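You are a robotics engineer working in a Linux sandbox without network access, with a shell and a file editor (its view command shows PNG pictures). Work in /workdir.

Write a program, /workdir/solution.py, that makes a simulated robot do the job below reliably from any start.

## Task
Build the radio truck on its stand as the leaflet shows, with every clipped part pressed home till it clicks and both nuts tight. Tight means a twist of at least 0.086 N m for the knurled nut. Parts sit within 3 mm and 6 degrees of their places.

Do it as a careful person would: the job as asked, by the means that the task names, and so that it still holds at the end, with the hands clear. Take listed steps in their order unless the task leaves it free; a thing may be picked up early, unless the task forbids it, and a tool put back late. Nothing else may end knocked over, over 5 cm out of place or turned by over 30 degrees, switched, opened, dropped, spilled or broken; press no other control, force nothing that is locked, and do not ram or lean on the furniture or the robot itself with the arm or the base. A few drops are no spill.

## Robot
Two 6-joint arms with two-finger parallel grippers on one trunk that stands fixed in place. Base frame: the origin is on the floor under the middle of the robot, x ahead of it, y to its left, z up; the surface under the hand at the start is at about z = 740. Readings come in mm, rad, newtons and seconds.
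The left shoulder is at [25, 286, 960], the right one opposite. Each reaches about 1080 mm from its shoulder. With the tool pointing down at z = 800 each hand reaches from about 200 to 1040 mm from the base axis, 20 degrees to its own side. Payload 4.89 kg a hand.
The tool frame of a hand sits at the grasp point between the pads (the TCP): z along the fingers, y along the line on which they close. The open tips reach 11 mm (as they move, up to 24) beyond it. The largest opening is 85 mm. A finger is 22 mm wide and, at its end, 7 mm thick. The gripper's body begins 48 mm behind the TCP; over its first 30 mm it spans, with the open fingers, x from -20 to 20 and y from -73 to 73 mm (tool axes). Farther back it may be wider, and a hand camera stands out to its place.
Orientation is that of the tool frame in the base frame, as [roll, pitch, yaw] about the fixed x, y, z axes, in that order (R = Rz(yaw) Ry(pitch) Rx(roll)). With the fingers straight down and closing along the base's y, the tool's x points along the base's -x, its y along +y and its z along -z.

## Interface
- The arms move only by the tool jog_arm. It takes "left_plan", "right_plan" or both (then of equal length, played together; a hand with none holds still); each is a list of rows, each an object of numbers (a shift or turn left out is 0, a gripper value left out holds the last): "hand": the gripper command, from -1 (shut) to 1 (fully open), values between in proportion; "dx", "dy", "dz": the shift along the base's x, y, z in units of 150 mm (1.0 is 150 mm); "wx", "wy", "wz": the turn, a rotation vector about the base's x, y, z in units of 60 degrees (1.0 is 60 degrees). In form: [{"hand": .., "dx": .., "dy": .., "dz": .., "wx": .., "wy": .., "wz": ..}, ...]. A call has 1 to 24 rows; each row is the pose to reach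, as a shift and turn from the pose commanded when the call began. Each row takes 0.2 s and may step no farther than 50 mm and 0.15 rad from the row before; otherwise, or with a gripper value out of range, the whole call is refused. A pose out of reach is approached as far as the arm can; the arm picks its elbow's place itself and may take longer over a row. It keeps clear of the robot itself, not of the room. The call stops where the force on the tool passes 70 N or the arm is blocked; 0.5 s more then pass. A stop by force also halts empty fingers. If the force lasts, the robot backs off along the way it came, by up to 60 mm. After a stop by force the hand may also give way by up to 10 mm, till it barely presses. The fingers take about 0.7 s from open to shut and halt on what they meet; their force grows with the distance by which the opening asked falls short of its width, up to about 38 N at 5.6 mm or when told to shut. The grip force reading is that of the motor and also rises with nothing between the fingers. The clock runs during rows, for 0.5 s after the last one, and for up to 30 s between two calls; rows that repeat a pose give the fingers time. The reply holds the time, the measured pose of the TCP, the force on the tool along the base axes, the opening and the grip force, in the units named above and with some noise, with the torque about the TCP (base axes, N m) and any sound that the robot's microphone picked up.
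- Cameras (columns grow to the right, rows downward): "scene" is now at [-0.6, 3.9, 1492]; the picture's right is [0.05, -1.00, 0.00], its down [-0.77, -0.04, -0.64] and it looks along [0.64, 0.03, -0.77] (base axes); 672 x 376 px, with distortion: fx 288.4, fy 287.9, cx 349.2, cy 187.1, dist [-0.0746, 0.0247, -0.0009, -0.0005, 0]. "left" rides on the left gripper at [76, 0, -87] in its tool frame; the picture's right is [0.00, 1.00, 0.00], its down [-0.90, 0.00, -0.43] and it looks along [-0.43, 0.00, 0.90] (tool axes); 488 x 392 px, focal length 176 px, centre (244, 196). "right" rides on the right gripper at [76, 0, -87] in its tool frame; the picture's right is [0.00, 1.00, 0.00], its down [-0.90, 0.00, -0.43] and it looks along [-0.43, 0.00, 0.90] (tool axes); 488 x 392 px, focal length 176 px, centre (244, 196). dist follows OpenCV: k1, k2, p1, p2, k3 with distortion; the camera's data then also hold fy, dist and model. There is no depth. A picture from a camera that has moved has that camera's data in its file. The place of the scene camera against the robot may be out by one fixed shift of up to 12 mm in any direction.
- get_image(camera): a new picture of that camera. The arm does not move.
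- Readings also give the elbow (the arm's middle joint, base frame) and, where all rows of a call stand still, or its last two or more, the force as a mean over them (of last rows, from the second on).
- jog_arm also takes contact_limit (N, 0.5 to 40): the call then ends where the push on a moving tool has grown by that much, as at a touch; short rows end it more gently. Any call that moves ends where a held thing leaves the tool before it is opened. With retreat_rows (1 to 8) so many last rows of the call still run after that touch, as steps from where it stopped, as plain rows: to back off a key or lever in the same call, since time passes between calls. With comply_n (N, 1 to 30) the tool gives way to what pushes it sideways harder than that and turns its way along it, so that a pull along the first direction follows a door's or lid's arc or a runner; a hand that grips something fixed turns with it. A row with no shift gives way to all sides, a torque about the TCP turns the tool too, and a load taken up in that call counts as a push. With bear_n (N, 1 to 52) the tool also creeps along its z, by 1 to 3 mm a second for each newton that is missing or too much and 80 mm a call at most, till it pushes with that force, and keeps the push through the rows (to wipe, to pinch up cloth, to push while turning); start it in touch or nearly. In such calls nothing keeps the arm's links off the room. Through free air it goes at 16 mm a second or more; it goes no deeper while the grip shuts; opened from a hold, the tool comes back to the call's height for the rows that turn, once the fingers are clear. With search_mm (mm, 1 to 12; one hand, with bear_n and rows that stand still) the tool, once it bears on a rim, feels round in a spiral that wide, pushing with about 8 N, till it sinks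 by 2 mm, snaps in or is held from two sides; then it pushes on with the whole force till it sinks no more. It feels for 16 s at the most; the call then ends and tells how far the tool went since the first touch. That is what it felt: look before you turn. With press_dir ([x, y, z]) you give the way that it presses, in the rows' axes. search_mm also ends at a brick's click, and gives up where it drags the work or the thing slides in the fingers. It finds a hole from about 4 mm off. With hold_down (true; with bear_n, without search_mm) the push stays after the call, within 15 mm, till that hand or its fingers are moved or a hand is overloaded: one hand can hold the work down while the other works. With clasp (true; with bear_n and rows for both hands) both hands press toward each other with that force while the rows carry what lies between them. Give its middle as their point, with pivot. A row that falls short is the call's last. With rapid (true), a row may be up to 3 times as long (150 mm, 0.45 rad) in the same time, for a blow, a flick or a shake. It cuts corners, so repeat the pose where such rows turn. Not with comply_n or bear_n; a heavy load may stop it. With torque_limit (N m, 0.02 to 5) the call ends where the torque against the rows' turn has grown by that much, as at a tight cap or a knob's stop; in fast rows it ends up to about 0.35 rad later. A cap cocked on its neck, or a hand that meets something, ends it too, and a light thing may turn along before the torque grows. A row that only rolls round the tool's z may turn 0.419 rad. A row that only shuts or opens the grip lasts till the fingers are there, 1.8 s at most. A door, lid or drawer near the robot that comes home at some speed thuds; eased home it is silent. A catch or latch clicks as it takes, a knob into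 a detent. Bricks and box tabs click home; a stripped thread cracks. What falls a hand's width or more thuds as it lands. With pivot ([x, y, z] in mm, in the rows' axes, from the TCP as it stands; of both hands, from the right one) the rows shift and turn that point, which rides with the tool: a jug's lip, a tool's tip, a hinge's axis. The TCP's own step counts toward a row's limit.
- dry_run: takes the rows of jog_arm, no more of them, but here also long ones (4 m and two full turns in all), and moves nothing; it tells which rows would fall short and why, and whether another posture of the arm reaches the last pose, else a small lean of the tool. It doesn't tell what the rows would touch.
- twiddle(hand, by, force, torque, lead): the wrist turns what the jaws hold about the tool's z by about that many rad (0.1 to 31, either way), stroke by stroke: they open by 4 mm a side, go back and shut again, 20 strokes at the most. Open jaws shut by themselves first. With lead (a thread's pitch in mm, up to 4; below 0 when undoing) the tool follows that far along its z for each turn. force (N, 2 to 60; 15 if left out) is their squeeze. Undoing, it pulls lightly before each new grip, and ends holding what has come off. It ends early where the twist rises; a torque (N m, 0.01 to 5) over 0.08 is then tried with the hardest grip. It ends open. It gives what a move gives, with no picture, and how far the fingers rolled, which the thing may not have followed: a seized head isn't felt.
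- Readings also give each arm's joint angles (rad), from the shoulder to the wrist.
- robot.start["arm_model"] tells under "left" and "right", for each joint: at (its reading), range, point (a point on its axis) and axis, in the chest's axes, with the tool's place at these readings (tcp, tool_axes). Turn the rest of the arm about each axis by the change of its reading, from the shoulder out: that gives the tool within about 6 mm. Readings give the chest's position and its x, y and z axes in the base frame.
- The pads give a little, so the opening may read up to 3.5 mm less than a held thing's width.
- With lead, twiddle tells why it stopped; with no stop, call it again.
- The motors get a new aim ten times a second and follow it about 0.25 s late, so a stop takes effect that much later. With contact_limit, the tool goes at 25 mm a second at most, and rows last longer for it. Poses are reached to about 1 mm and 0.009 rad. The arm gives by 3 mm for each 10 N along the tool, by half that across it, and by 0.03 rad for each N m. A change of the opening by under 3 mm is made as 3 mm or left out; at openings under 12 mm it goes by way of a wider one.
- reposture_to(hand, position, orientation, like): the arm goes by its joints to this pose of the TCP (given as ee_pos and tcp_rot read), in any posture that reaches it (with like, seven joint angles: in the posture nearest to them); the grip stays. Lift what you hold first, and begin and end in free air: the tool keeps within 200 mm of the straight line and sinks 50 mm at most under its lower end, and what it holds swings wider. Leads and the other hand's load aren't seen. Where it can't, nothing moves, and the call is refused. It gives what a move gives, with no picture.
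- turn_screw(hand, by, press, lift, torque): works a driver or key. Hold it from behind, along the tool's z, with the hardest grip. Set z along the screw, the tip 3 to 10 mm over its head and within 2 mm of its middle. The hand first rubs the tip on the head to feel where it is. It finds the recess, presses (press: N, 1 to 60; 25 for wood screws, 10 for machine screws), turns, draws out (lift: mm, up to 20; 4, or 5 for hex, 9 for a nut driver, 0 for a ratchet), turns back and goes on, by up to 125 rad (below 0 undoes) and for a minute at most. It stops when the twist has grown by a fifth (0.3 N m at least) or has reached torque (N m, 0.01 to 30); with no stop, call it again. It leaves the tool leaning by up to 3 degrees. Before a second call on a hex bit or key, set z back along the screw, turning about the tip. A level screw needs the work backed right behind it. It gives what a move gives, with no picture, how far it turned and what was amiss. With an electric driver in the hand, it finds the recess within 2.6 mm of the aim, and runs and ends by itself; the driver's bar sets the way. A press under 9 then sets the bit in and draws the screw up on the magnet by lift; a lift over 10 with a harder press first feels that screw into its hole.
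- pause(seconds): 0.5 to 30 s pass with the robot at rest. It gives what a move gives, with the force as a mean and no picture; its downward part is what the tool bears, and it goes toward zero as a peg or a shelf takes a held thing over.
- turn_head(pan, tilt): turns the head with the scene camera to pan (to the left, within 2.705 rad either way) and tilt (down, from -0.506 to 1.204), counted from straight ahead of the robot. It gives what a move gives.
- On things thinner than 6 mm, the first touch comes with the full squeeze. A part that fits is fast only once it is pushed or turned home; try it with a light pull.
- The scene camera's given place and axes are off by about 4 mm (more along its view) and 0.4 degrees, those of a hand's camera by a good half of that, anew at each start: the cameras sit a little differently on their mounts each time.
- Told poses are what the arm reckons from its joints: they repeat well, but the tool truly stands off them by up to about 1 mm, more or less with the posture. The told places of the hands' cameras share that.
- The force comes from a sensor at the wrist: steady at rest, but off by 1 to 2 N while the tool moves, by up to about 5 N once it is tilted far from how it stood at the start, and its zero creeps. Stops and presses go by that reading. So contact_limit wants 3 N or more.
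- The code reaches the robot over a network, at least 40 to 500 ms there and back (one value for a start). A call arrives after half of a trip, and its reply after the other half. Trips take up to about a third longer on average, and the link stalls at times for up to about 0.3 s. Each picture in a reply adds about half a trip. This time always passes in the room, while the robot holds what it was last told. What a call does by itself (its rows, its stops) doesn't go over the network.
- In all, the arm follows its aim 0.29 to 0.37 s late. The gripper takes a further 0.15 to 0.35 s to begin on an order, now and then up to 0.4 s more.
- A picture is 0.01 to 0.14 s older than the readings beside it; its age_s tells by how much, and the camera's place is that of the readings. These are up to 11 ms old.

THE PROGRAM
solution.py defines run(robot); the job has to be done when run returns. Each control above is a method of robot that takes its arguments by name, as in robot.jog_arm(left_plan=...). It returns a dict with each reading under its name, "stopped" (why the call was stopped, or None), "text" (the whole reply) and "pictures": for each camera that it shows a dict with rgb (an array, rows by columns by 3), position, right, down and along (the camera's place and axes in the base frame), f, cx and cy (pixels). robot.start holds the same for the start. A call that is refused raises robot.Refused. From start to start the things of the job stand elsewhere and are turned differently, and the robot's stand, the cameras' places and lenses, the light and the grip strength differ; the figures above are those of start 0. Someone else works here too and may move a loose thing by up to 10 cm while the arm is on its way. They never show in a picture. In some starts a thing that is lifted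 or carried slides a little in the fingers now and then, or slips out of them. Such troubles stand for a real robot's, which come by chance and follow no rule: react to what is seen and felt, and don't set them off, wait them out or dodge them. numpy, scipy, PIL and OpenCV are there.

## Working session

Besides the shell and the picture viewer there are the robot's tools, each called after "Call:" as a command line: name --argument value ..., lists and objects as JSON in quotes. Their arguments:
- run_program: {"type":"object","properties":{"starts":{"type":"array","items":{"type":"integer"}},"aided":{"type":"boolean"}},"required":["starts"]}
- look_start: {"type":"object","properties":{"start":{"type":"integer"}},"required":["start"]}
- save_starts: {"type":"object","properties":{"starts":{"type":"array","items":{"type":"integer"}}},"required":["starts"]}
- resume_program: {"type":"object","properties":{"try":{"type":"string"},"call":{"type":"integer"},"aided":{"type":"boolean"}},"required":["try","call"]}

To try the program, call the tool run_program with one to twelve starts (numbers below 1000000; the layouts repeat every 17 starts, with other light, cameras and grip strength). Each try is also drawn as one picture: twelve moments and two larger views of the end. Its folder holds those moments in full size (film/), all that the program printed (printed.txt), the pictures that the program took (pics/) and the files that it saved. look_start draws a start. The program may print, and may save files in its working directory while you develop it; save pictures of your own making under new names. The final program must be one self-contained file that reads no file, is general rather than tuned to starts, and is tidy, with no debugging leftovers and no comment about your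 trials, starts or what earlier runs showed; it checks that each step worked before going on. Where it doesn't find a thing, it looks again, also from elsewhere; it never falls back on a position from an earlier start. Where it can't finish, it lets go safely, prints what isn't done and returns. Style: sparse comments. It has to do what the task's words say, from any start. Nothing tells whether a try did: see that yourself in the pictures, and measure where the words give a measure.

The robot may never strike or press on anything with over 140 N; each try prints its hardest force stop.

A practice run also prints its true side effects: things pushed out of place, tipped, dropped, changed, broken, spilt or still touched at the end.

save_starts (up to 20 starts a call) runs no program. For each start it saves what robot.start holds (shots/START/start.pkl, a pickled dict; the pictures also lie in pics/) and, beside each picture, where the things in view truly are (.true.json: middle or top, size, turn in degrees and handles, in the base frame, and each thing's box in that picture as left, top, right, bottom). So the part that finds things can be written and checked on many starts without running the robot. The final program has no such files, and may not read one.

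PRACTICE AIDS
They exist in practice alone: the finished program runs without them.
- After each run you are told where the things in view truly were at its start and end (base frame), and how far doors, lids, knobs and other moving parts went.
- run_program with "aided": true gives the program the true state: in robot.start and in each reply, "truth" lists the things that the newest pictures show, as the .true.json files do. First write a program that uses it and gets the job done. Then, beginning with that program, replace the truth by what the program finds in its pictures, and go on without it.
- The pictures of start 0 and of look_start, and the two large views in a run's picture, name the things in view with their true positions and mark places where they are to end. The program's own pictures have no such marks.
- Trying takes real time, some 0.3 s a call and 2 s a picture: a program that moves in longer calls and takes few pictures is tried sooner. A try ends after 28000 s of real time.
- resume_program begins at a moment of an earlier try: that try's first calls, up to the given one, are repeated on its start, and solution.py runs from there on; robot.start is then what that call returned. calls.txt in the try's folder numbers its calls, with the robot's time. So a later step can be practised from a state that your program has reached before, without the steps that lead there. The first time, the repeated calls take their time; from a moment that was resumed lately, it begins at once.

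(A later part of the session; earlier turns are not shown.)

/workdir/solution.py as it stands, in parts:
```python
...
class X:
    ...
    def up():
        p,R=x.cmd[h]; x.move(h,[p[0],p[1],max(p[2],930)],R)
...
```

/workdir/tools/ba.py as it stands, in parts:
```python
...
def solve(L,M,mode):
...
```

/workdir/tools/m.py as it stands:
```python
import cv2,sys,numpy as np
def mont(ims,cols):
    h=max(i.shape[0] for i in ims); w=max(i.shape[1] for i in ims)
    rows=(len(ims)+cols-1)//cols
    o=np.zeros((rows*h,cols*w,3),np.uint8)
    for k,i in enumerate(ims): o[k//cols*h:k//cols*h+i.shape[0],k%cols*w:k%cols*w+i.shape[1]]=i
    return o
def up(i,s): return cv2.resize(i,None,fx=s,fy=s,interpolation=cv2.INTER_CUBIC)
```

View /workdir/v/b.png

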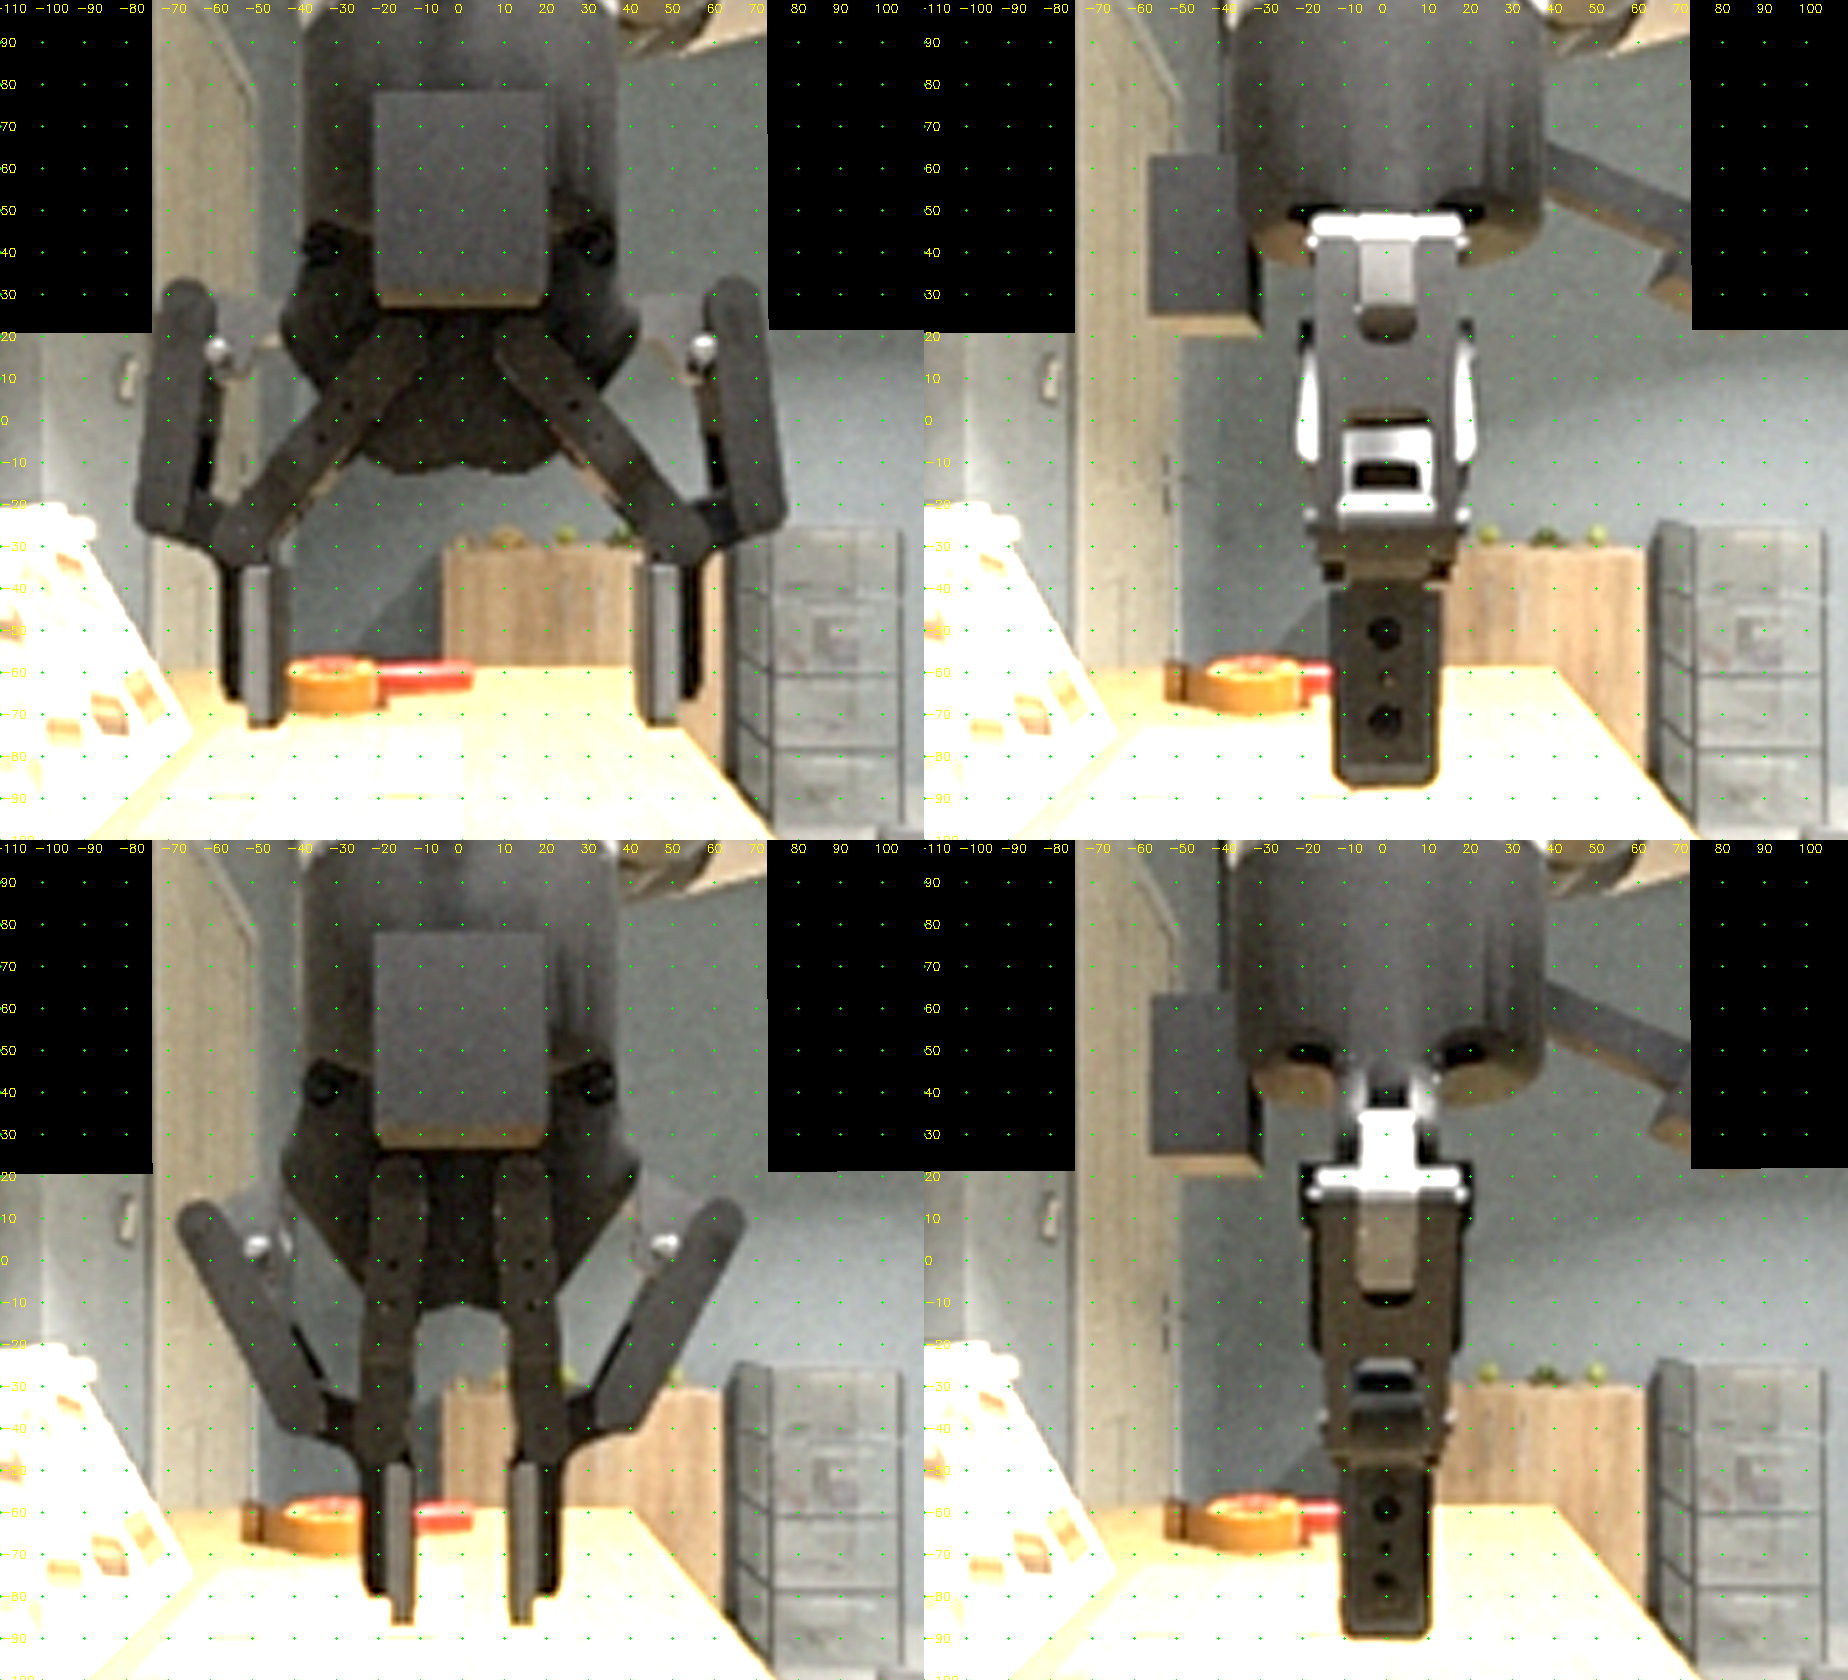

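View /workdir/v/a.png

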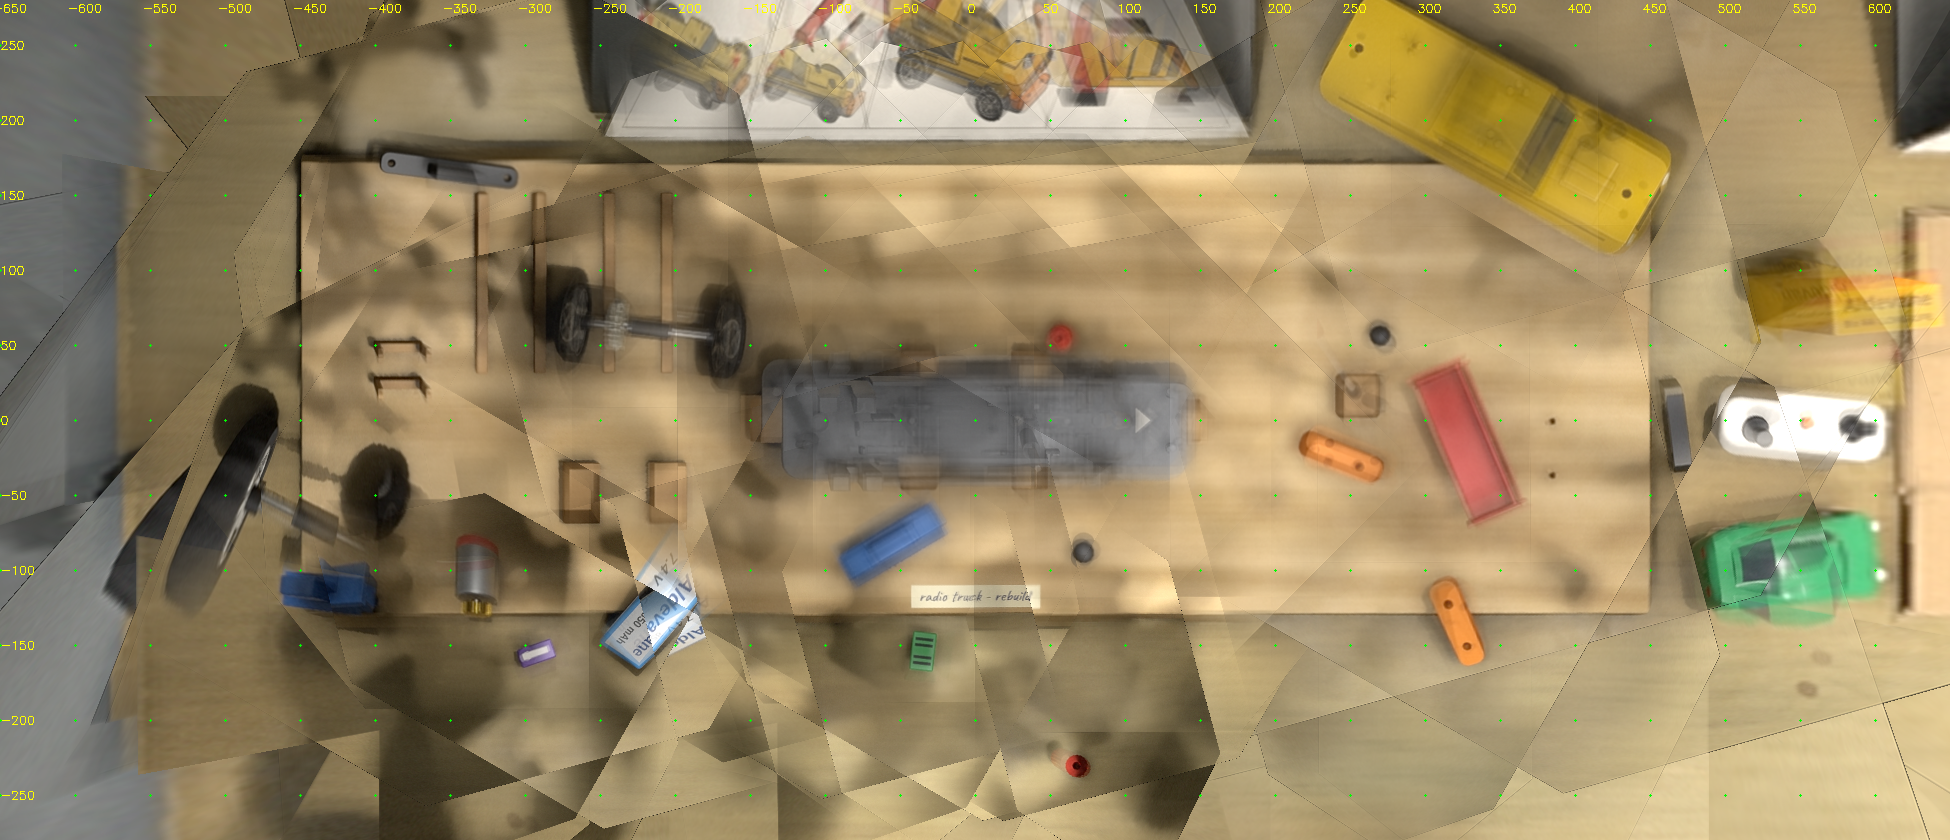

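```bash
mkdir -p /workdir/src; cd /workdir; cat > src/a_geometry.py <<'E'
"""Builds the radio truck on its stand, part by part, in the order of the leaflet."""
import itertools

import cv2
import numpy as np
from scipy.spatial import ConvexHull, cKDTree
from scipy.spatial.transform import Rotation

cv2.setNumThreads(1)

# ---------------------------------------------------------------- poses (4 x 4, mm)

EX, EY, EZ = np.eye(3)


def unit(v):
    return v / (np.linalg.norm(v, axis=-1, keepdims=True) + 1e-12)


def rotation(vector):
    return Rotation.from_rotvec(vector).as_matrix()


def rotvec(matrix):
    return Rotation.from_matrix(matrix).as_rotvec()


def pose(position=(0, 0, 0), axes=np.eye(3)):
    result = np.eye(4)
    result[:3, :3], result[:3, 3] = axes, position
    return result


def shift(x=0.0, y=0.0, z=0.0):
    return pose((x, y, z))


def turn(axis, degrees):
    return pose(axes=rotation(np.radians(degrees) * np.asarray(axis, float)))


def inverse(p):
    return pose(-p[:3, 3] @ p[:3, :3], p[:3, :3].T)


def apply(p, points):
    return points @ p[:3, :3].T + p[:3, 3]


def nudged(p, step):
    """The pose shifted by step[:3] and turned about its own origin by step[3:]."""
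    return pose(p[:3, 3] + step[:3], rotation(step[3:6]) @ p[:3, :3])


def difference(a, b):
    return np.r_[a[:3, 3] - b[:3, 3], rotvec(a[:3, :3] @ b[:3, :3].T)]


def distance(a, b):
    return float(np.linalg.norm(a[:3, 3] - b[:3, 3]))


def angle(u, v):
    return float(np.degrees(np.arccos(np.clip(unit(u) @ unit(v), -1, 1))))


def swing(u, v):
    """The shortest rotation that takes direction u to direction v."""
    axis = np.cross(u, v)
    if np.linalg.norm(axis) < 1e-6:
        axis = np.cross(u, EX if abs(u[0]) < 0.9 else EY)
    return rotation(unit(axis) * np.radians(angle(u, v)))


# ---------------------------------------------------------------- solids made of convex pieces

WOOD, BLACK, GREY, WHITE, RED, ORANGE, YELLOW, GREEN, BLUE, PURPLE, ANY = range(11)


def box(x, y, z, colour):
    spans = [(-s, s) if np.isscalar(s) else s for s in (x, y, z)]
    return np.array(list(itertools.product(*spans)), float), colour


def rod(axis, at, profile, colour, sides=20):
    """A convex turned piece along an axis; the profile lists (height, radius)."""
    a = (np.arange(sides) + 0.5) * 2 * np.pi / sides
    rings = [np.c_[at[0] + r * np.cos(a), at[1] + r * np.sin(a), np.full(sides, h)] for h, r in profile]
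    return np.vstack(rings)[:, {'x': [2, 0, 1], 'y': [0, 2, 1], 'z': [0, 1, 2]}[axis]], colour


def tube(axis, at, span, radius, colour, sides=20):
    return rod(axis, at, [(span[0], radius), (span[1], radius)], colour, sides)


def slab(half_x, half_y, radius, z, colour):
    a = np.radians(np.linspace(0, 90, 5))
    corner = np.c_[half_x - radius + radius * np.cos(a), half_y - radius + radius * np.sin(a)]
    return np.array([(sx * x, sy * y, h) for x, y in corner for sx in (-1, 1) for sy in (-1, 1) for h in z]), colour


def hull(points, colour):
    return np.array(points, float), colour


class Solid:
    def __init__(self, pieces, spacing=2.0):
        self.pieces = pieces
        self.corners = np.vstack([points for points, _ in pieces])
        self.radius = float(np.linalg.norm(self.corners, axis=1).max())
        planes, owners, samples = [], [], []
        for index, (points, _) in enumerate(pieces):
            shell = ConvexHull(points)
            faces, face_of = np.unique(shell.equations.round(4) + 0.0, axis=0, return_inverse=True)
            planes.append(faces)
            owners += [index] * len(faces)
            for i, k in zip(*np.nonzero(face_of[shell.neighbors] > face_of[:, None])):
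                a, b = points[np.delete(shell.simplices[i], k)]
                length = np.linalg.norm(b - a)
                count = max(1, round(length / spacing))
                common = np.r_[(b - a) / length, faces[face_of[i], :3], faces[face_of[shell.neighbors[i, k]], :3], length / count]
                samples.append(np.c_[a + np.outer((np.arange(count) + 0.5) / count, b - a), np.tile(common, (count, 1))])
        self.planes = np.vstack(planes).astype(np.float32)
        self.owners = np.array(owners)
        self.first = np.searchsorted(self.owners, np.arange(len(pieces) + 1))
        self.colours = np.array([colour for _, colour in pieces])[self.owners]
        self.bounds = np.array([(points.min(0), points.max(0)) for points, _ in pieces], np.float32)
        self.edges = np.vstack(samples)
        self.sharp = (self.edges[:, 6:9] * self.edges[:, 9:12]).sum(1) < 0.8

    def cast(self, origin, rays):
        """For each ray, the multiple of it at which it meets the solid, and the face met (-1: none)."""
        rays = rays.astype(np.float32)
        origin = np.broadcast_to(origin, rays.shape).astype(np.float32)
        reach, face = np.full(len(rays), np.inf, np.float32), np.full(len(rays), -1)
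        scale = 1 / np.where(rays == 0, np.float32(1e-9), rays)
        ends = [(self.bounds[:, side, :, None] - origin.T) * scale.T for side in (0, 1)]
        near, far = np.minimum(*ends).max(1), np.maximum(*ends).min(1)
        for index, passes in enumerate((near <= far) & (far > 0)):
            which = np.nonzero(passes & (near[index] < reach))[0]
            if len(which):
                planes = self.planes[self.first[index]:self.first[index + 1]]
                slope = planes[:, :3] @ rays[which].T + np.float32(1e-12)
                cut = -(planes[:, :3] @ origin[which].T + planes[:, 3:]) / slope
                entries = np.where(slope < 0, cut, -np.inf)
                entry = entries.max(0)
                met = (entry < np.where(slope > 0, cut, np.inf).min(0)) & (entry > 0) & (entry < reach[which])
                reach[which[met]], face[which[met]] = entry[met], self.first[index] + entries.argmax(0)[met]
        return reach, face

    def outline(self, eye, width):
        """Edge points seen from the eye: place, direction across, length, and the faces on either side."""
        sight = self.edges[:, :3] - eye
        front_a, front_b = (self.edges[:, 6:9] * sight).sum(1) < 0, (self.edges[:, 9:12] * sight).sum(1) < 0
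        edges = self.edges[(front_a != front_b) | (self.sharp & front_a)]
        sight = edges[:, :3] - eye
        depth = np.linalg.norm(sight, axis=1)
        across = np.cross(sight / depth[:, None], edges[:, 3:6])
        length, across = edges[:, 12] * np.linalg.norm(across, axis=1), unit(across)
        reach, face = self.cast(eye, np.vstack([sight - width * across, sight + width * across]))
        gap, face = (np.minimum(reach, 9).reshape(2, -1) - 1) * depth, face.reshape(2, -1)
        colour = np.where(face < 0, -1, self.colours[face])
        bent = (self.planes[face[0], :3] * self.planes[face[1], :3]).sum(1) < 0.8
        keep = (gap.min(0) > -1 - 6 * width) & (gap.min(0) < 1 + 6 * width)
        keep &= (colour[0] != colour[1]) | bent | (abs(gap[0] - gap[1]) > 6)
        flip = gap[0] > gap[1]
        across[flip], face[:, flip] = -across[flip], face[::-1, flip]
        return edges[keep, :3], across[keep], length[keep], face[:, keep]
E
cat > src/b_models.py <<'E'


# ---------------------------------------------------------------- the kit; x to the truck's front, y to its left

BOTH = (-1, 1)


def sided(span, side):
    return side * span[0], side * span[1]


def chassis_pieces():
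    pieces = [slab(138, 34, 10, (-3, 0), GREY), hull([(x, y, z) for x, y in ((110, -7), (110, 7), (118.5, 0)) for z in (0, 0.2)], WHITE)]
    for side in BOTH:
        pieces.append(box((-76, 73), sided((31, 34), side), (0, 11), GREY))
        for x in (-88, 85):
            pieces.append(box((x - 3.3, x + 3.3), sided((24, 34), side), (0, 12), GREY))
            pieces += [box((x + end * 3.3, x + end * 12), sided((24, 34), side), (0, 28), GREY) for end in BOTH]
        pieces += [tube('z', (129 * end, 15 * side), (0, 9), 2.3, GREY, 12) for end in BOTH]
    for x in (-106, 104):
        pieces += [tube('z', (x, 0), (0, 42), 4, GREY, 12), tube('z', (x, 0), (42, 53), 2.5, GREY, 12)]
    for x in (-47, 31):
        pieces += [tube('z', (x, 0), (0, 18), 4, GREY, 12), tube('z', (x, 0), (18, 33), 2, ANY, 12)]
    return pieces


def axle_pieces(outer, geared):
    pieces = [tube('y', (0, 0), (-35, 35), 3, ANY, 12), tube('y', (0, 0), (-12, 12), 5, BLACK, 12)]
    for side in BOTH:
        pieces += [rod('y', (0, 0), [(side * 39, 27), (side * 42, 29.5), (side * (outer - 3), 29.5), (side * outer, 27)], BLACK, 24),
                   tube('y', (0, 0), sided((34.5, 39), side), 4.5, BLACK, 12)]
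    if geared:
        pieces.append(tube('y', (0, 0), (15, 21), 13, WHITE))
    return pieces


SOLIDS = {
    'chassis': Solid(chassis_pieces(), 3),
    'geared axle': Solid(axle_pieces(64, True), 3),
    'plain axle': Solid(axle_pieces(58, False), 3),
}
E
cat > src/c_vision.py <<'E'


# ---------------------------------------------------------------- pictures

class View:
    def __init__(self, picture, mount):
        axes = np.stack([picture['right'], picture['down'], picture['along']], 1)
        self.told = pose(picture['position'], Rotation.from_matrix(axes).as_matrix())
        self.mount = mount
        self.focal, self.centre = picture['f'], np.array([picture['cx'], picture['cy']]) - 0.5
        self.rgb = np.asarray(picture['rgb'])
        self.tones = cv2.GaussianBlur(np.sqrt(self.rgb.astype(np.float32) + 6), (0, 0), 0.6)
        self.free = np.ones(self.rgb.shape[:2], np.float32)

    @property
    def camera(self):
        return self.told @ nudged(np.eye(4), self.mount)

    def pixels(self, local):
        return self.centre + self.focal * local[..., :2] / np.maximum(local[..., 2:], 1e-3)

    def project(self, points):
        return self.pixels(apply(inverse(self.camera), points))


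def sample(image, pixels):
    flat = pixels.astype(np.float32).reshape(-1, 2)
    padded = np.resize(flat, (-(-len(flat) // 1024), 1024, 2))
    values = cv2.remap(image, padded, None, cv2.INTER_LINEAR)
    return values.reshape((-1,) + image.shape[2:])[:len(flat)].reshape(pixels.shape[:-1] + image.shape[2:])
E
cat > tools/fit0.py <<'E'
import sys,pickle; sys.path.insert(0,'/workdir/tools')
from m import *
for f in ('a_geometry','b_models','c_vision'): exec(open(f'/workdir/src/{f}.py').read())
np.set_printoptions(precision=2,suppress=True,linewidth=170)
GM=np.ones((392,488),np.float32); GM[300:]=0; GM[220:,:190]=0; GM[220:,298:]=0
def views(L,mount):
    V=[View(l['pic'],mount) for l in L]
    for v in V: v.free=GM
    return V
def measure(S,T,v,R):
    M=inverse(v.camera)@T; eye=inverse(M)[:3,3]
    P,A,ln,face=S.outline(eye,.3)
    loc=apply(M,P); u=v.pixels(loc); n=v.pixels(apply(M,P+A*.1))-u; sc=np.linalg.norm(n,axis=1)/.1; n=unit(n)
    ok=(loc[:,2]>20)&(sample(v.free,u+n*R)>.99)&(sample(v.free,u-n*R)>.99)
    if ok.sum()<3: return None
    P,A,ln,face,loc,u,n,sc=P[ok],A[ok],ln[ok],face[:,ok],loc[ok],u[ok],n[ok],sc[ok]
    s=np.arange(-R-1,R+1.01,.5); t=n[:,::-1]*[1,-1]
    prof=sum(sample(v.tones,u[:,None]+n[:,None]*s[:,None]+t[:,None]*k) for k in (-.8,0,.8))/3
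    g=np.linalg.norm(prof[:,2:]-prof[:,:-2],axis=2); s=s[1:-1]
    peak=(g[:,1:-1]>=g[:,2:])&(g[:,1:-1]>g[:,:-2])
    k=(peak*g[:,1:-1]*np.exp(-.5*(s[1:-1]/R*1.4)**2)).argmax(1)+1; i=np.arange(len(k))
    a,b,c=g[i,k-1],g[i,k],g[i,k+1]
    d=s[k]+.25*(a-c)/np.minimum(a-2*b+c,-1e-6)
    w=peak[i,k-1]*np.minimum(b/1.2,1)**2*np.minimum(ln*sc/3,1)
    gl=np.c_[n,-(n*loc[:,:2]).sum(1)/loc[:,2]]*v.focal/loc[:,2:]
    return dict(d=np.where(w>0,d,0),w=w,gl=gl,loc=loc,P=P,face=face,u=u,n=n,A=A,sc=sc)
def fit(S,T,V,Rs=(5,4,3,2,2,1.5),cam=False,sig=(50,50,50,1,1,1),jit=.3,pieces=False,verbose=True):
    T0=T; J0=np.zeros((len(V),3)); told=[v.told.copy() for v in V]
    for R in Rs:
        N=12+3*len(V); H=np.zeros((N,N)); b=np.zeros(N); al=[]
        for k,v in enumerate(V):
            m=measure(S,T,v,R)
            if m is None: continue
            C=v.camera[:3,:3]; gw=m['gl']@C.T; r=m['P']@T[:3,:3].T
            J=np.c_[gw,np.cross(r,gw),-m['gl'],-np.cross(m['loc'],m['gl']),-gw]
            w=m['w']/(1+(m['d']/(R/3))**2)
            ix=np.r_[:12,12+3*k:15+3*k]; H[np.ix_(ix,ix)]+=(J.T*w)@J; b[ix]+=(J.T*w)@m['d']; m['ww']=w; m['gm']=gw@T[:3,:3]; al.append(m)
        pr=1/np.r_[sig,([3]*3+[.008]*3) if cam else [1e-6]*6,[jit]*3*len(V)]**2
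        x0=np.r_[difference(T,T0),V[0].mount*cam,J0.ravel()]
        x=np.linalg.solve(H+np.diag(pr),b-pr*x0); T=nudged(T,x[:6]); V[0].mount+=x[6:12]; J0+=x[12:].reshape(-1,3)
        for v,t,j in zip(V,told,J0): v.told=pose(j)@t
    d=np.concatenate([m['d'] for m in al]); w=np.concatenate([m['w'] for m in al])
    if verbose: print('pos',T[:3,3],'eul',Rotation.from_matrix(T[:3,:3]).as_euler('xyz',True),'res',np.average(abs(d),weights=w).round(3),'mount',V[0].mount*[1,1,1,1e3,1e3,1e3],'jit',J0.std(0))
    if pieces:
        ww,gm,P=[np.concatenate([m[k] for m in al]) for k in ('ww','gm','P')]; own=S.owners[np.concatenate([m['face'][0] for m in al])]
        for i,(lo,hi) in enumerate(S.bounds):
            k=own==i; f=(P[k]-lo)/(hi-lo); J=np.c_[gm[k]*(1-f),gm[k]*f]
            H=(J.T*ww[k])@J+np.eye(6)*1; x=np.linalg.solve(H,(J.T*ww[k])@d[k])
            print(i,' '.join(f'[{lo[a]:.1f}{x[a]:+.1f} {hi[a]:.1f}{x[3+a]:+.1f}]' for a in range(3)),int(ww[k].sum()))
    return T,J0
def show(S,T,v,size=None,px=500,centre=(0,0,0),dots=True):
    size=size or S.radius*2.3; c=apply(T,np.array(centre,float)); o=v.camera[:3,3]; d=c-o; r=np.linalg.norm(d); d/=r
    ex=unit(np.cross(d,EZ)); ey=np.cross(d,ex)
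    uu,vv=np.meshgrid(np.arange(px),np.arange(px))
    m=v.project(c+(ex*(uu[...,None]-px/2)+ey*(vv[...,None]-px/2))*size/px).astype(np.float32)
    im=cv2.remap(v.rgb[...,::-1],m,None,cv2.INTER_CUBIC)
    im=np.clip(255*(im/255*240/max(30,np.percentile(im,99)))**.7,0,255).astype(np.uint8)
    if dots:
        P=apply(T,S.outline(apply(inverse(T),o),.2)[0])-o
        q=np.c_[P@ex,P@ey]/(P@d)[:,None]*r*px/size+px/2
        for a in q: cv2.circle(im,(int(a[0]*16),int(a[1]*16)),20,(255,255,0),-1,cv2.LINE_AA,4)
    return im
def near(V,c,n,size=0):
    s=[]
    for v in V:
        loc=apply(inverse(v.camera),np.array(c,float)); u,w=v.pixels(loc); mg=size/2*175/loc[2]
        if loc[2]>20 and mg<u<488-mg and mg<w<392 and GM[int(w),int(u)]>0: s.append((np.linalg.norm(loc),len(s),v))
    return [v for _,_,v in sorted(s)[:n]]
E
python3 - <<'E'
exec(open('/workdir/tools/fit0.py').read())
import time
L=pickle.load(open('runs/005_start0/log.pkl','rb'))
V=views(L,np.array([0.08,-0.18,3.06,.00178,.00036,-.00546])); S=SOLIDS['chassis']
t=time.time()
T,J=fit(S,shift(583.3,40.4,780)@turn(EZ,-90),V,cam=True,pieces=True,Rs=(3,3,2,2,2)); print(time.time()-t)
print(J)
cv2.imwrite('v/a.png',mont([show(S,T,V[i],130,900,c) for i,c in ((10,(-85,0,10)),(5,(-85,0,10)),(35,(85,0,10)),(33,(85,0,10)))],2))
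E
```

```text
pos [583.29  40.33 780.35] eul [ -0.05   0.07 -90.02] res 0.574 mount [ 0.43  0.11  3.04  2.83 -1.06 -6.08] jit [0.11 0.14 0.21]
0 [-138.0+0.0 138.0-0.0] [-34.0+0.0 34.0+0.1] [-3.0+0.4 0.0+0.1] 2001
1 [110.0-0.2 118.5-0.2] [-7.0-0.4 7.0+0.5] [0.0-0.0 0.2+0.2] 164
2 [-76.0-0.1 73.0-0.0] [-34.0+0.1 -31.0-0.4] [0.0+0.6 11.0-0.5] 1903
3 [-91.3+0.1 -84.7-0.0] [-34.0+0.3 -24.0+0.2] [0.0+0.4 12.0-0.9] 36
4 [-100.0+0.1 -91.3+0.1] [-34.0+0.3 -24.0-0.2] [0.0-0.1 28.0-0.2] 219
5 [-84.7-0.0 -76.0-0.2] [-34.0+0.2 -24.0-0.0] [0.0-0.2 28.0-0.2] 286
6 [81.7+0.2 88.3+0.3] [-34.0+0.3 -24.0+0.2] [0.0+0.5 12.0-0.5] 44
7 [73.0+0.2 81.7+0.1] [-34.0+0.1 -24.0-0.1] [0.0-0.2 28.0-0.2] 296
8 [88.3-0.0 97.0-0.2] [-34.0+0.1 -24.0-0.1] [0.0+0.1 28.0-0.2] 259
9 [-131.2+0.0 -126.8+0.1] [-17.2+0.0 -12.8-0.1] [0.0+0.2 9.0+0.0] 102
10 [126.8-0.0 131.2+0.0] [-17.2+0.0 -12.8+0.0] [0.0+0.5 9.0+0.1] 131
11 [-76.0+0.0 73.0-0.1] [31.0+0.4 34.0-0.1] [0.0+0.8 11.0-0.3] 1976
12 [-91.3+0.1 -84.7+0.1] [24.0-0.1 34.0-0.1] [0.0+0.3 12.0-0.4] 38
13 [-100.0+0.1 -91.3+0.1] [24.0+0.0 34.0-0.1] [0.0+0.0 28.0-0.2] 197
14 [-84.7-0.0 -76.0-0.1] [24.0+0.0 34.0-0.1] [0.0-0.0 28.0-0.5] 233
15 [81.7-0.0 88.3-0.0] [24.0-0.1 34.0+0.0] [0.0+0.4 12.0-0.7] 45
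16 [73.0+0.2 81.7+0.1] [24.0+0.1 34.0-0.1] [0.0+0.0 28.0-0.4] 306
17 [88.3+0.0 97.0-0.2] [24.0+0.1 34.0+0.0] [0.0+0.2 28.0-0.4] 271
18 [-131.2-0.1 -126.8+0.1] [12.8-0.0 17.2-0.1] [0.0+0.2 9.0-0.0] 110
19 [126.8-0.0 131.2+0.0] [12.8+0.1 17.2-0.0] [0.0+0.4 9.0-0.1] 145
20 [-109.9-0.0 -102.1+0.1] [-3.9-0.1 3.9+0.0] [0.0+0.1 42.0-0.1] 387
21 [-108.4+0.0 -103.6+0.0] [-2.4+0.0 2.4-0.0] [42.0+0.2 53.0+0.0] 162
22 [100.1-0.1 107.9+0.1] [-3.9+0.0 3.9-0.0] [0.0+0.1 42.0-0.2] 468
23 [101.6+0.0 106.4-0.1] [-2.4+0.1 2.4-0.0] [42.0+0.2 53.0-0.0] 179
24 [-50.9+0.1 -43.1+0.0] [-3.9+0.1 3.9-0.1] [0.0+0.3 18.0+0.1] 268
25 [-48.9+0.3 -45.1-0.2] [-1.9+0.1 1.9+0.1] [18.0-0.1 33.0-0.1] 208
26 [27.1-0.1 34.9-0.1] [-3.9+0.1 3.9-0.1] [0.0+0.3 18.0-0.0] 287
27 [29.1+0.2 32.9-0.2] [-1.9+0.2 1.9-0.0] [18.0+0.0 33.0-0.0] 195
0.990525484085083
[[ 0.06  0.16  0.14]
 [-0.06 -0.02  0.09]
 [-0.03  0.25  0.1 ]
 [-0.04  0.03 -0.05]
 [ 0.05  0.    0.01]
 [ 0.03  0.04  0.03]
 [ 0.1   0.14 -0.47]
 [ 0.15 -0.08 -0.1 ]
 [-0.05 -0.16 -0.15]
 [-0.04  0.19 -0.24]
 [-0.03  0.05  0.19]
 [ 0.28  0.21  0.13]
 [-0.11  0.    0.63]
 [-0.05  0.24  0.4 ]
 [ 0.06 -0.02 -0.07]
 [-0.11 -0.21 -0.2 ]
 [-0.01  0.02 -0.02]
 [-0.25 -0.03 -0.02]
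 [ 0.1  -0.25 -0.02]
 [ 0.05  0.15 -0.23]
 [-0.04 -0.26 -0.  ]
 [ 0.01 -0.02  0.18]
 [-0.03  0.01 -0.02]
 [ 0.08 -0.05  0.19]
 [ 0.01  0.22 -0.11]
 [ 0.05 -0.11  0.28]
 [ 0.07 -0.03  0.06]
 [-0.27  0.02 -0.02]
 [ 0.11 -0.11 -0.31]
 [-0.05 -0.13 -0.06]
 [-0.14  0.1  -0.24]
 [-0.02  0.22 -0.04]
 [ 0.08 -0.02 -0.07]
 [ 0.11 -0.07 -0.15]
 [-0.12 -0.15 -0.  ]
 [-0.05  0.02  0.22]
 [-0.09 -0.33 -0.34]
 [ 0.21 -0.01  0.27]]
```

View /workdir/v/a.png

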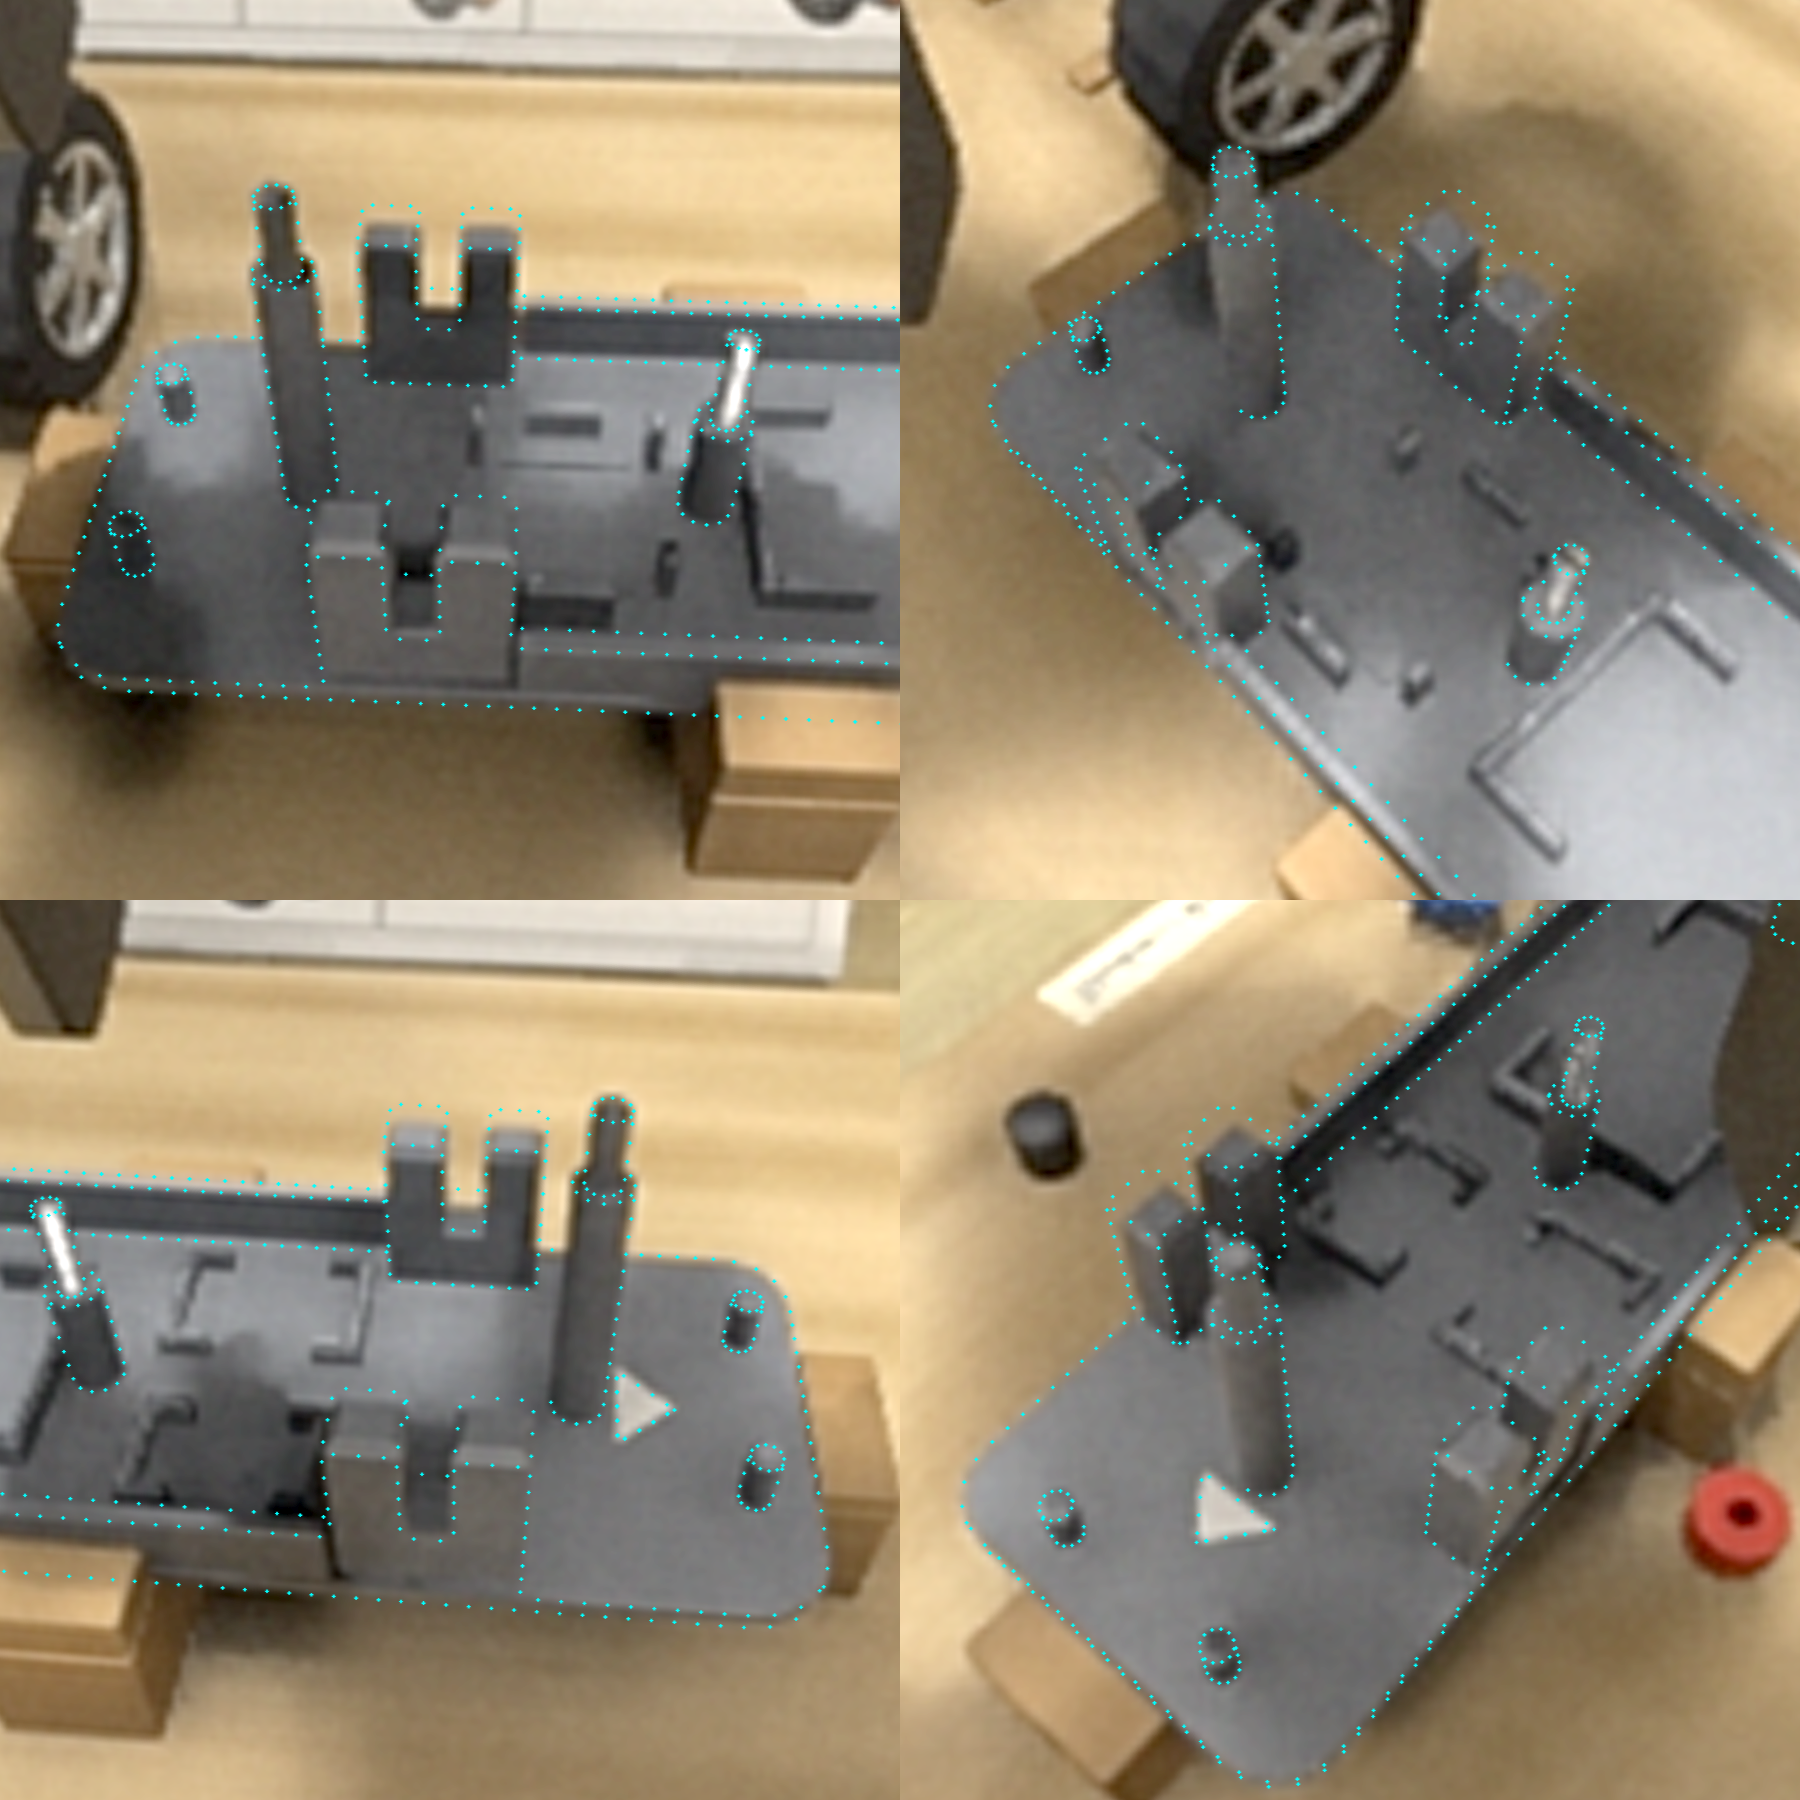

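```bash
cd /workdir; python3 - <<'E'
exec(open('/workdir/tools/fit0.py').read())
L=pickle.load(open('runs/005_start0/log.pkl','rb'))
V=views(L,np.array([0.08,-0.18,3.06,.00178,.00036,-.00546])); S=SOLIDS['chassis']
NOM=pose([75.7,0,-86.6],Rotation.from_matrix(np.array([[0,-.9025,-.4308],[1,0,0],[0,-.4308,.9025]])).as_matrix())
D=[]
for v,l in zip(V,L):
    t=pose(*l['pose'])@NOM; D.append(v.told[:3,3]-t[:3,3]); v.told=t
T,J=fit(S,shift(583.3,40.4,780)@turn(EZ,-90),V,cam=True,Rs=(3,3,2,2,2))
for j,d,l in zip(J,D,L): print(j,d,l['pose'][0],l['pose'][1][:,0])
import cv2
im=cv2.imread('runs/003_start0/pics/031_left.png')[::-1,::-1]
cv2.imwrite('v/a.png',mont([up(np.clip(255*(cv2.imread(f'runs/003_start0/pics/{k}_left.png')[::-1,::-1][240:,130:380]/255)**.5,0,255).astype(np.uint8),3.5) for k in ('027','031')],2))
E
```

```text
pos [582.91  40.05 780.96] eul [ -0.07   0.01 -90.02] res 0.583 mount [ 0.42  0.28  2.67  3.47 -1.59 -4.67] jit [0.14 0.15 0.19]
[ 0.04 -0.01  0.14] [ 0.11  0.07 -0.3 ] [594.9 122.  862.3] [ 0.99  0.17 -0.  ]
[-0.03  0.03  0.01] [ 0.31  0.02 -0.32] [592.3 127.9 861.6] [ 0.71  0.71 -0.  ]
[-0.13  0.15  0.08] [ 0.33 -0.04 -0.23] [584.2  67.1 862.1] [0. 1. 0.]
[-0.09 -0.12 -0.02] [ 0.37 -0.13  0.05] [576.4 128.1 861.8] [-0.7   0.71 -0.  ]
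[-0.31  0.07 -0.04] [-0.    0.07 -0.1 ] [637.  120.2 861.9] [-1. -0.  0.]
[-0.29 -0.08 -0.12] [ 0.1  -0.08 -0.47] [575.9 112.4 862.3] [-0.71 -0.71 -0.  ]
[-0.11  0.15 -0.38] [0.04 0.2  0.  ] [584.1 172.8 862. ] [-0. -1.  0.]
[ 0.21 -0.03 -0.21] [ 0.11  0.07 -0.4 ] [592.  111.8 862.4] [ 0.71 -0.71  0.  ]
[-0.01 -0.1  -0.1 ] [ 0.53  0.17 -0.13] [595.4 108.7 865.6] [ 0.66 -0.65 -0.37]
[ 0.01  0.16 -0.14] [ 0.41  0.07 -0.34] [583.9 103.8 865. ] [-0.   -0.93 -0.37]
[0.07 0.13 0.17] [ 0.23  0.27 -0.44] [567.6 119.4 865.5] [-0.93  0.   -0.37]
[0.04 0.09 0.2 ] [-0.01 -0.03  0.07] [584.2 136.4 864.8] [-0.    0.93 -0.38]
[0.26 0.03 0.37] [ 0.62  0.47 -0.54] [599.8 122.2 865.3] [ 0.91  0.16 -0.37]
[0.07 0.16 0.12] [ 0.35  0.06 -0.6 ] [595.1  32.  861.8] [0.99 0.17 0.  ]
[-0.12 -0.07 -0.11] [ 0.05  0.19 -0.3 ] [591.7  38.  862.4] [0.71 0.71 0.  ]
[-0.07 -0.27 -0.16] [ 0.35  0.27 -0.25] [583.8 -23.  861.7] [-0.  1.  0.]
[-0.07 -0.16 -0.2 ] [ 0.49 -0.06 -0.5 ] [576.5  38.1 862.4] [-0.71  0.71  0.  ]
[ 0.11 -0.13  0.09] [ 0.55  0.04 -0.1 ] [636.5  30.6 861.6] [-1.  0.  0.]
[ 0.13  0.17 -0.05] [ 0.46  0.5  -0.4 ] [575.5  21.7 862.4] [-0.71 -0.7   0.  ]
[-0.01 -0.04 -0.17] [ 0.33  0.2  -0.4 ] [583.5  83.3 862.1] [ 0. -1.  0.]
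[ 0.14 -0.03  0.02] [ 0.57  0.44 -0.02] [591.8  22.2 862. ] [ 0.7  -0.71 -0.  ]
[ 0.3  -0.28  0.15] [ 0.53 -0.43 -0.22] [595.5  18.9 864.6] [ 0.65 -0.65 -0.38]
[0.17 0.02 0.05] [ 0.42 -0.03 -0.24] [583.4  13.6 865.1] [ 0.   -0.93 -0.37]
[-0.21 -0.03  0.26] [-0.07  0.21 -0.14] [567.6  30.  865.1] [-0.93  0.01 -0.37]
[ 0.05 -0.26 -0.05] [ 0.43  0.17 -0.13] [583.9  46.1 865.1] [-0.    0.93 -0.37]
[0.14 0.02 0.28] [ 0.63  0.52 -0.24] [599.3  32.7 865.3] [ 0.91  0.16 -0.37]
[-0.23  0.13  0.24] [ 0.27  0.36 -0.1 ] [594.8 -52.8 861.6] [0.99 0.17 0.  ]
[ 0.2   0.05 -0.  ] [ 0.71 -0.   -0.13] [591.5 -47.2 862. ] [0.71 0.71 0.  ]
[ 0.14  0.15 -0.27] [ 0.59  0.37 -0.15] [ 583.5 -107.8  862. ] [0.01 1.   0.  ]
[-0.02 -0.01 -0.12] [ 0.38  0.28 -0.35] [575.9 -46.9 862.1] [-0.7   0.71 -0.  ]
[-0.08  0.04 -0.25] [ 0.23  0.23 -0.25] [637.1 -55.  862.4] [-1. -0.  0.]
[-0.03  0.4   0.05] [ 0.36  0.34 -0.15] [576.  -62.9 861.8] [-0.71 -0.71 -0.  ]
[-0.21 -0.11  0.01] [-0.05  0.13 -0.25] [584.2  -2.1 862.3] [-0. -1.  0.]
[ 0.09  0.05 -0.06] [ 0.2  -0.1   0.05] [591.  -62.8 861.2] [ 0.71 -0.71 -0.  ]
[-0.08  0.12  0.1 ] [ 0.48  0.3  -0.24] [595.4 -66.7 865.5] [ 0.65 -0.66 -0.37]
[-0.02  0.04  0.3 ] [ 0.33  0.15 -0.23] [567.7 -55.  865.2] [-0.93  0.   -0.37]
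[-0.06 -0.34 -0.44] [ 0.35  0.27 -0.44] [583.7 -38.7 865.4] [ 0.    0.93 -0.37]
[ 0.02 -0.13  0.26] [ 0.35  0.01 -0.42] [599.4 -52.2 865.2] [ 0.91  0.16 -0.38]
```

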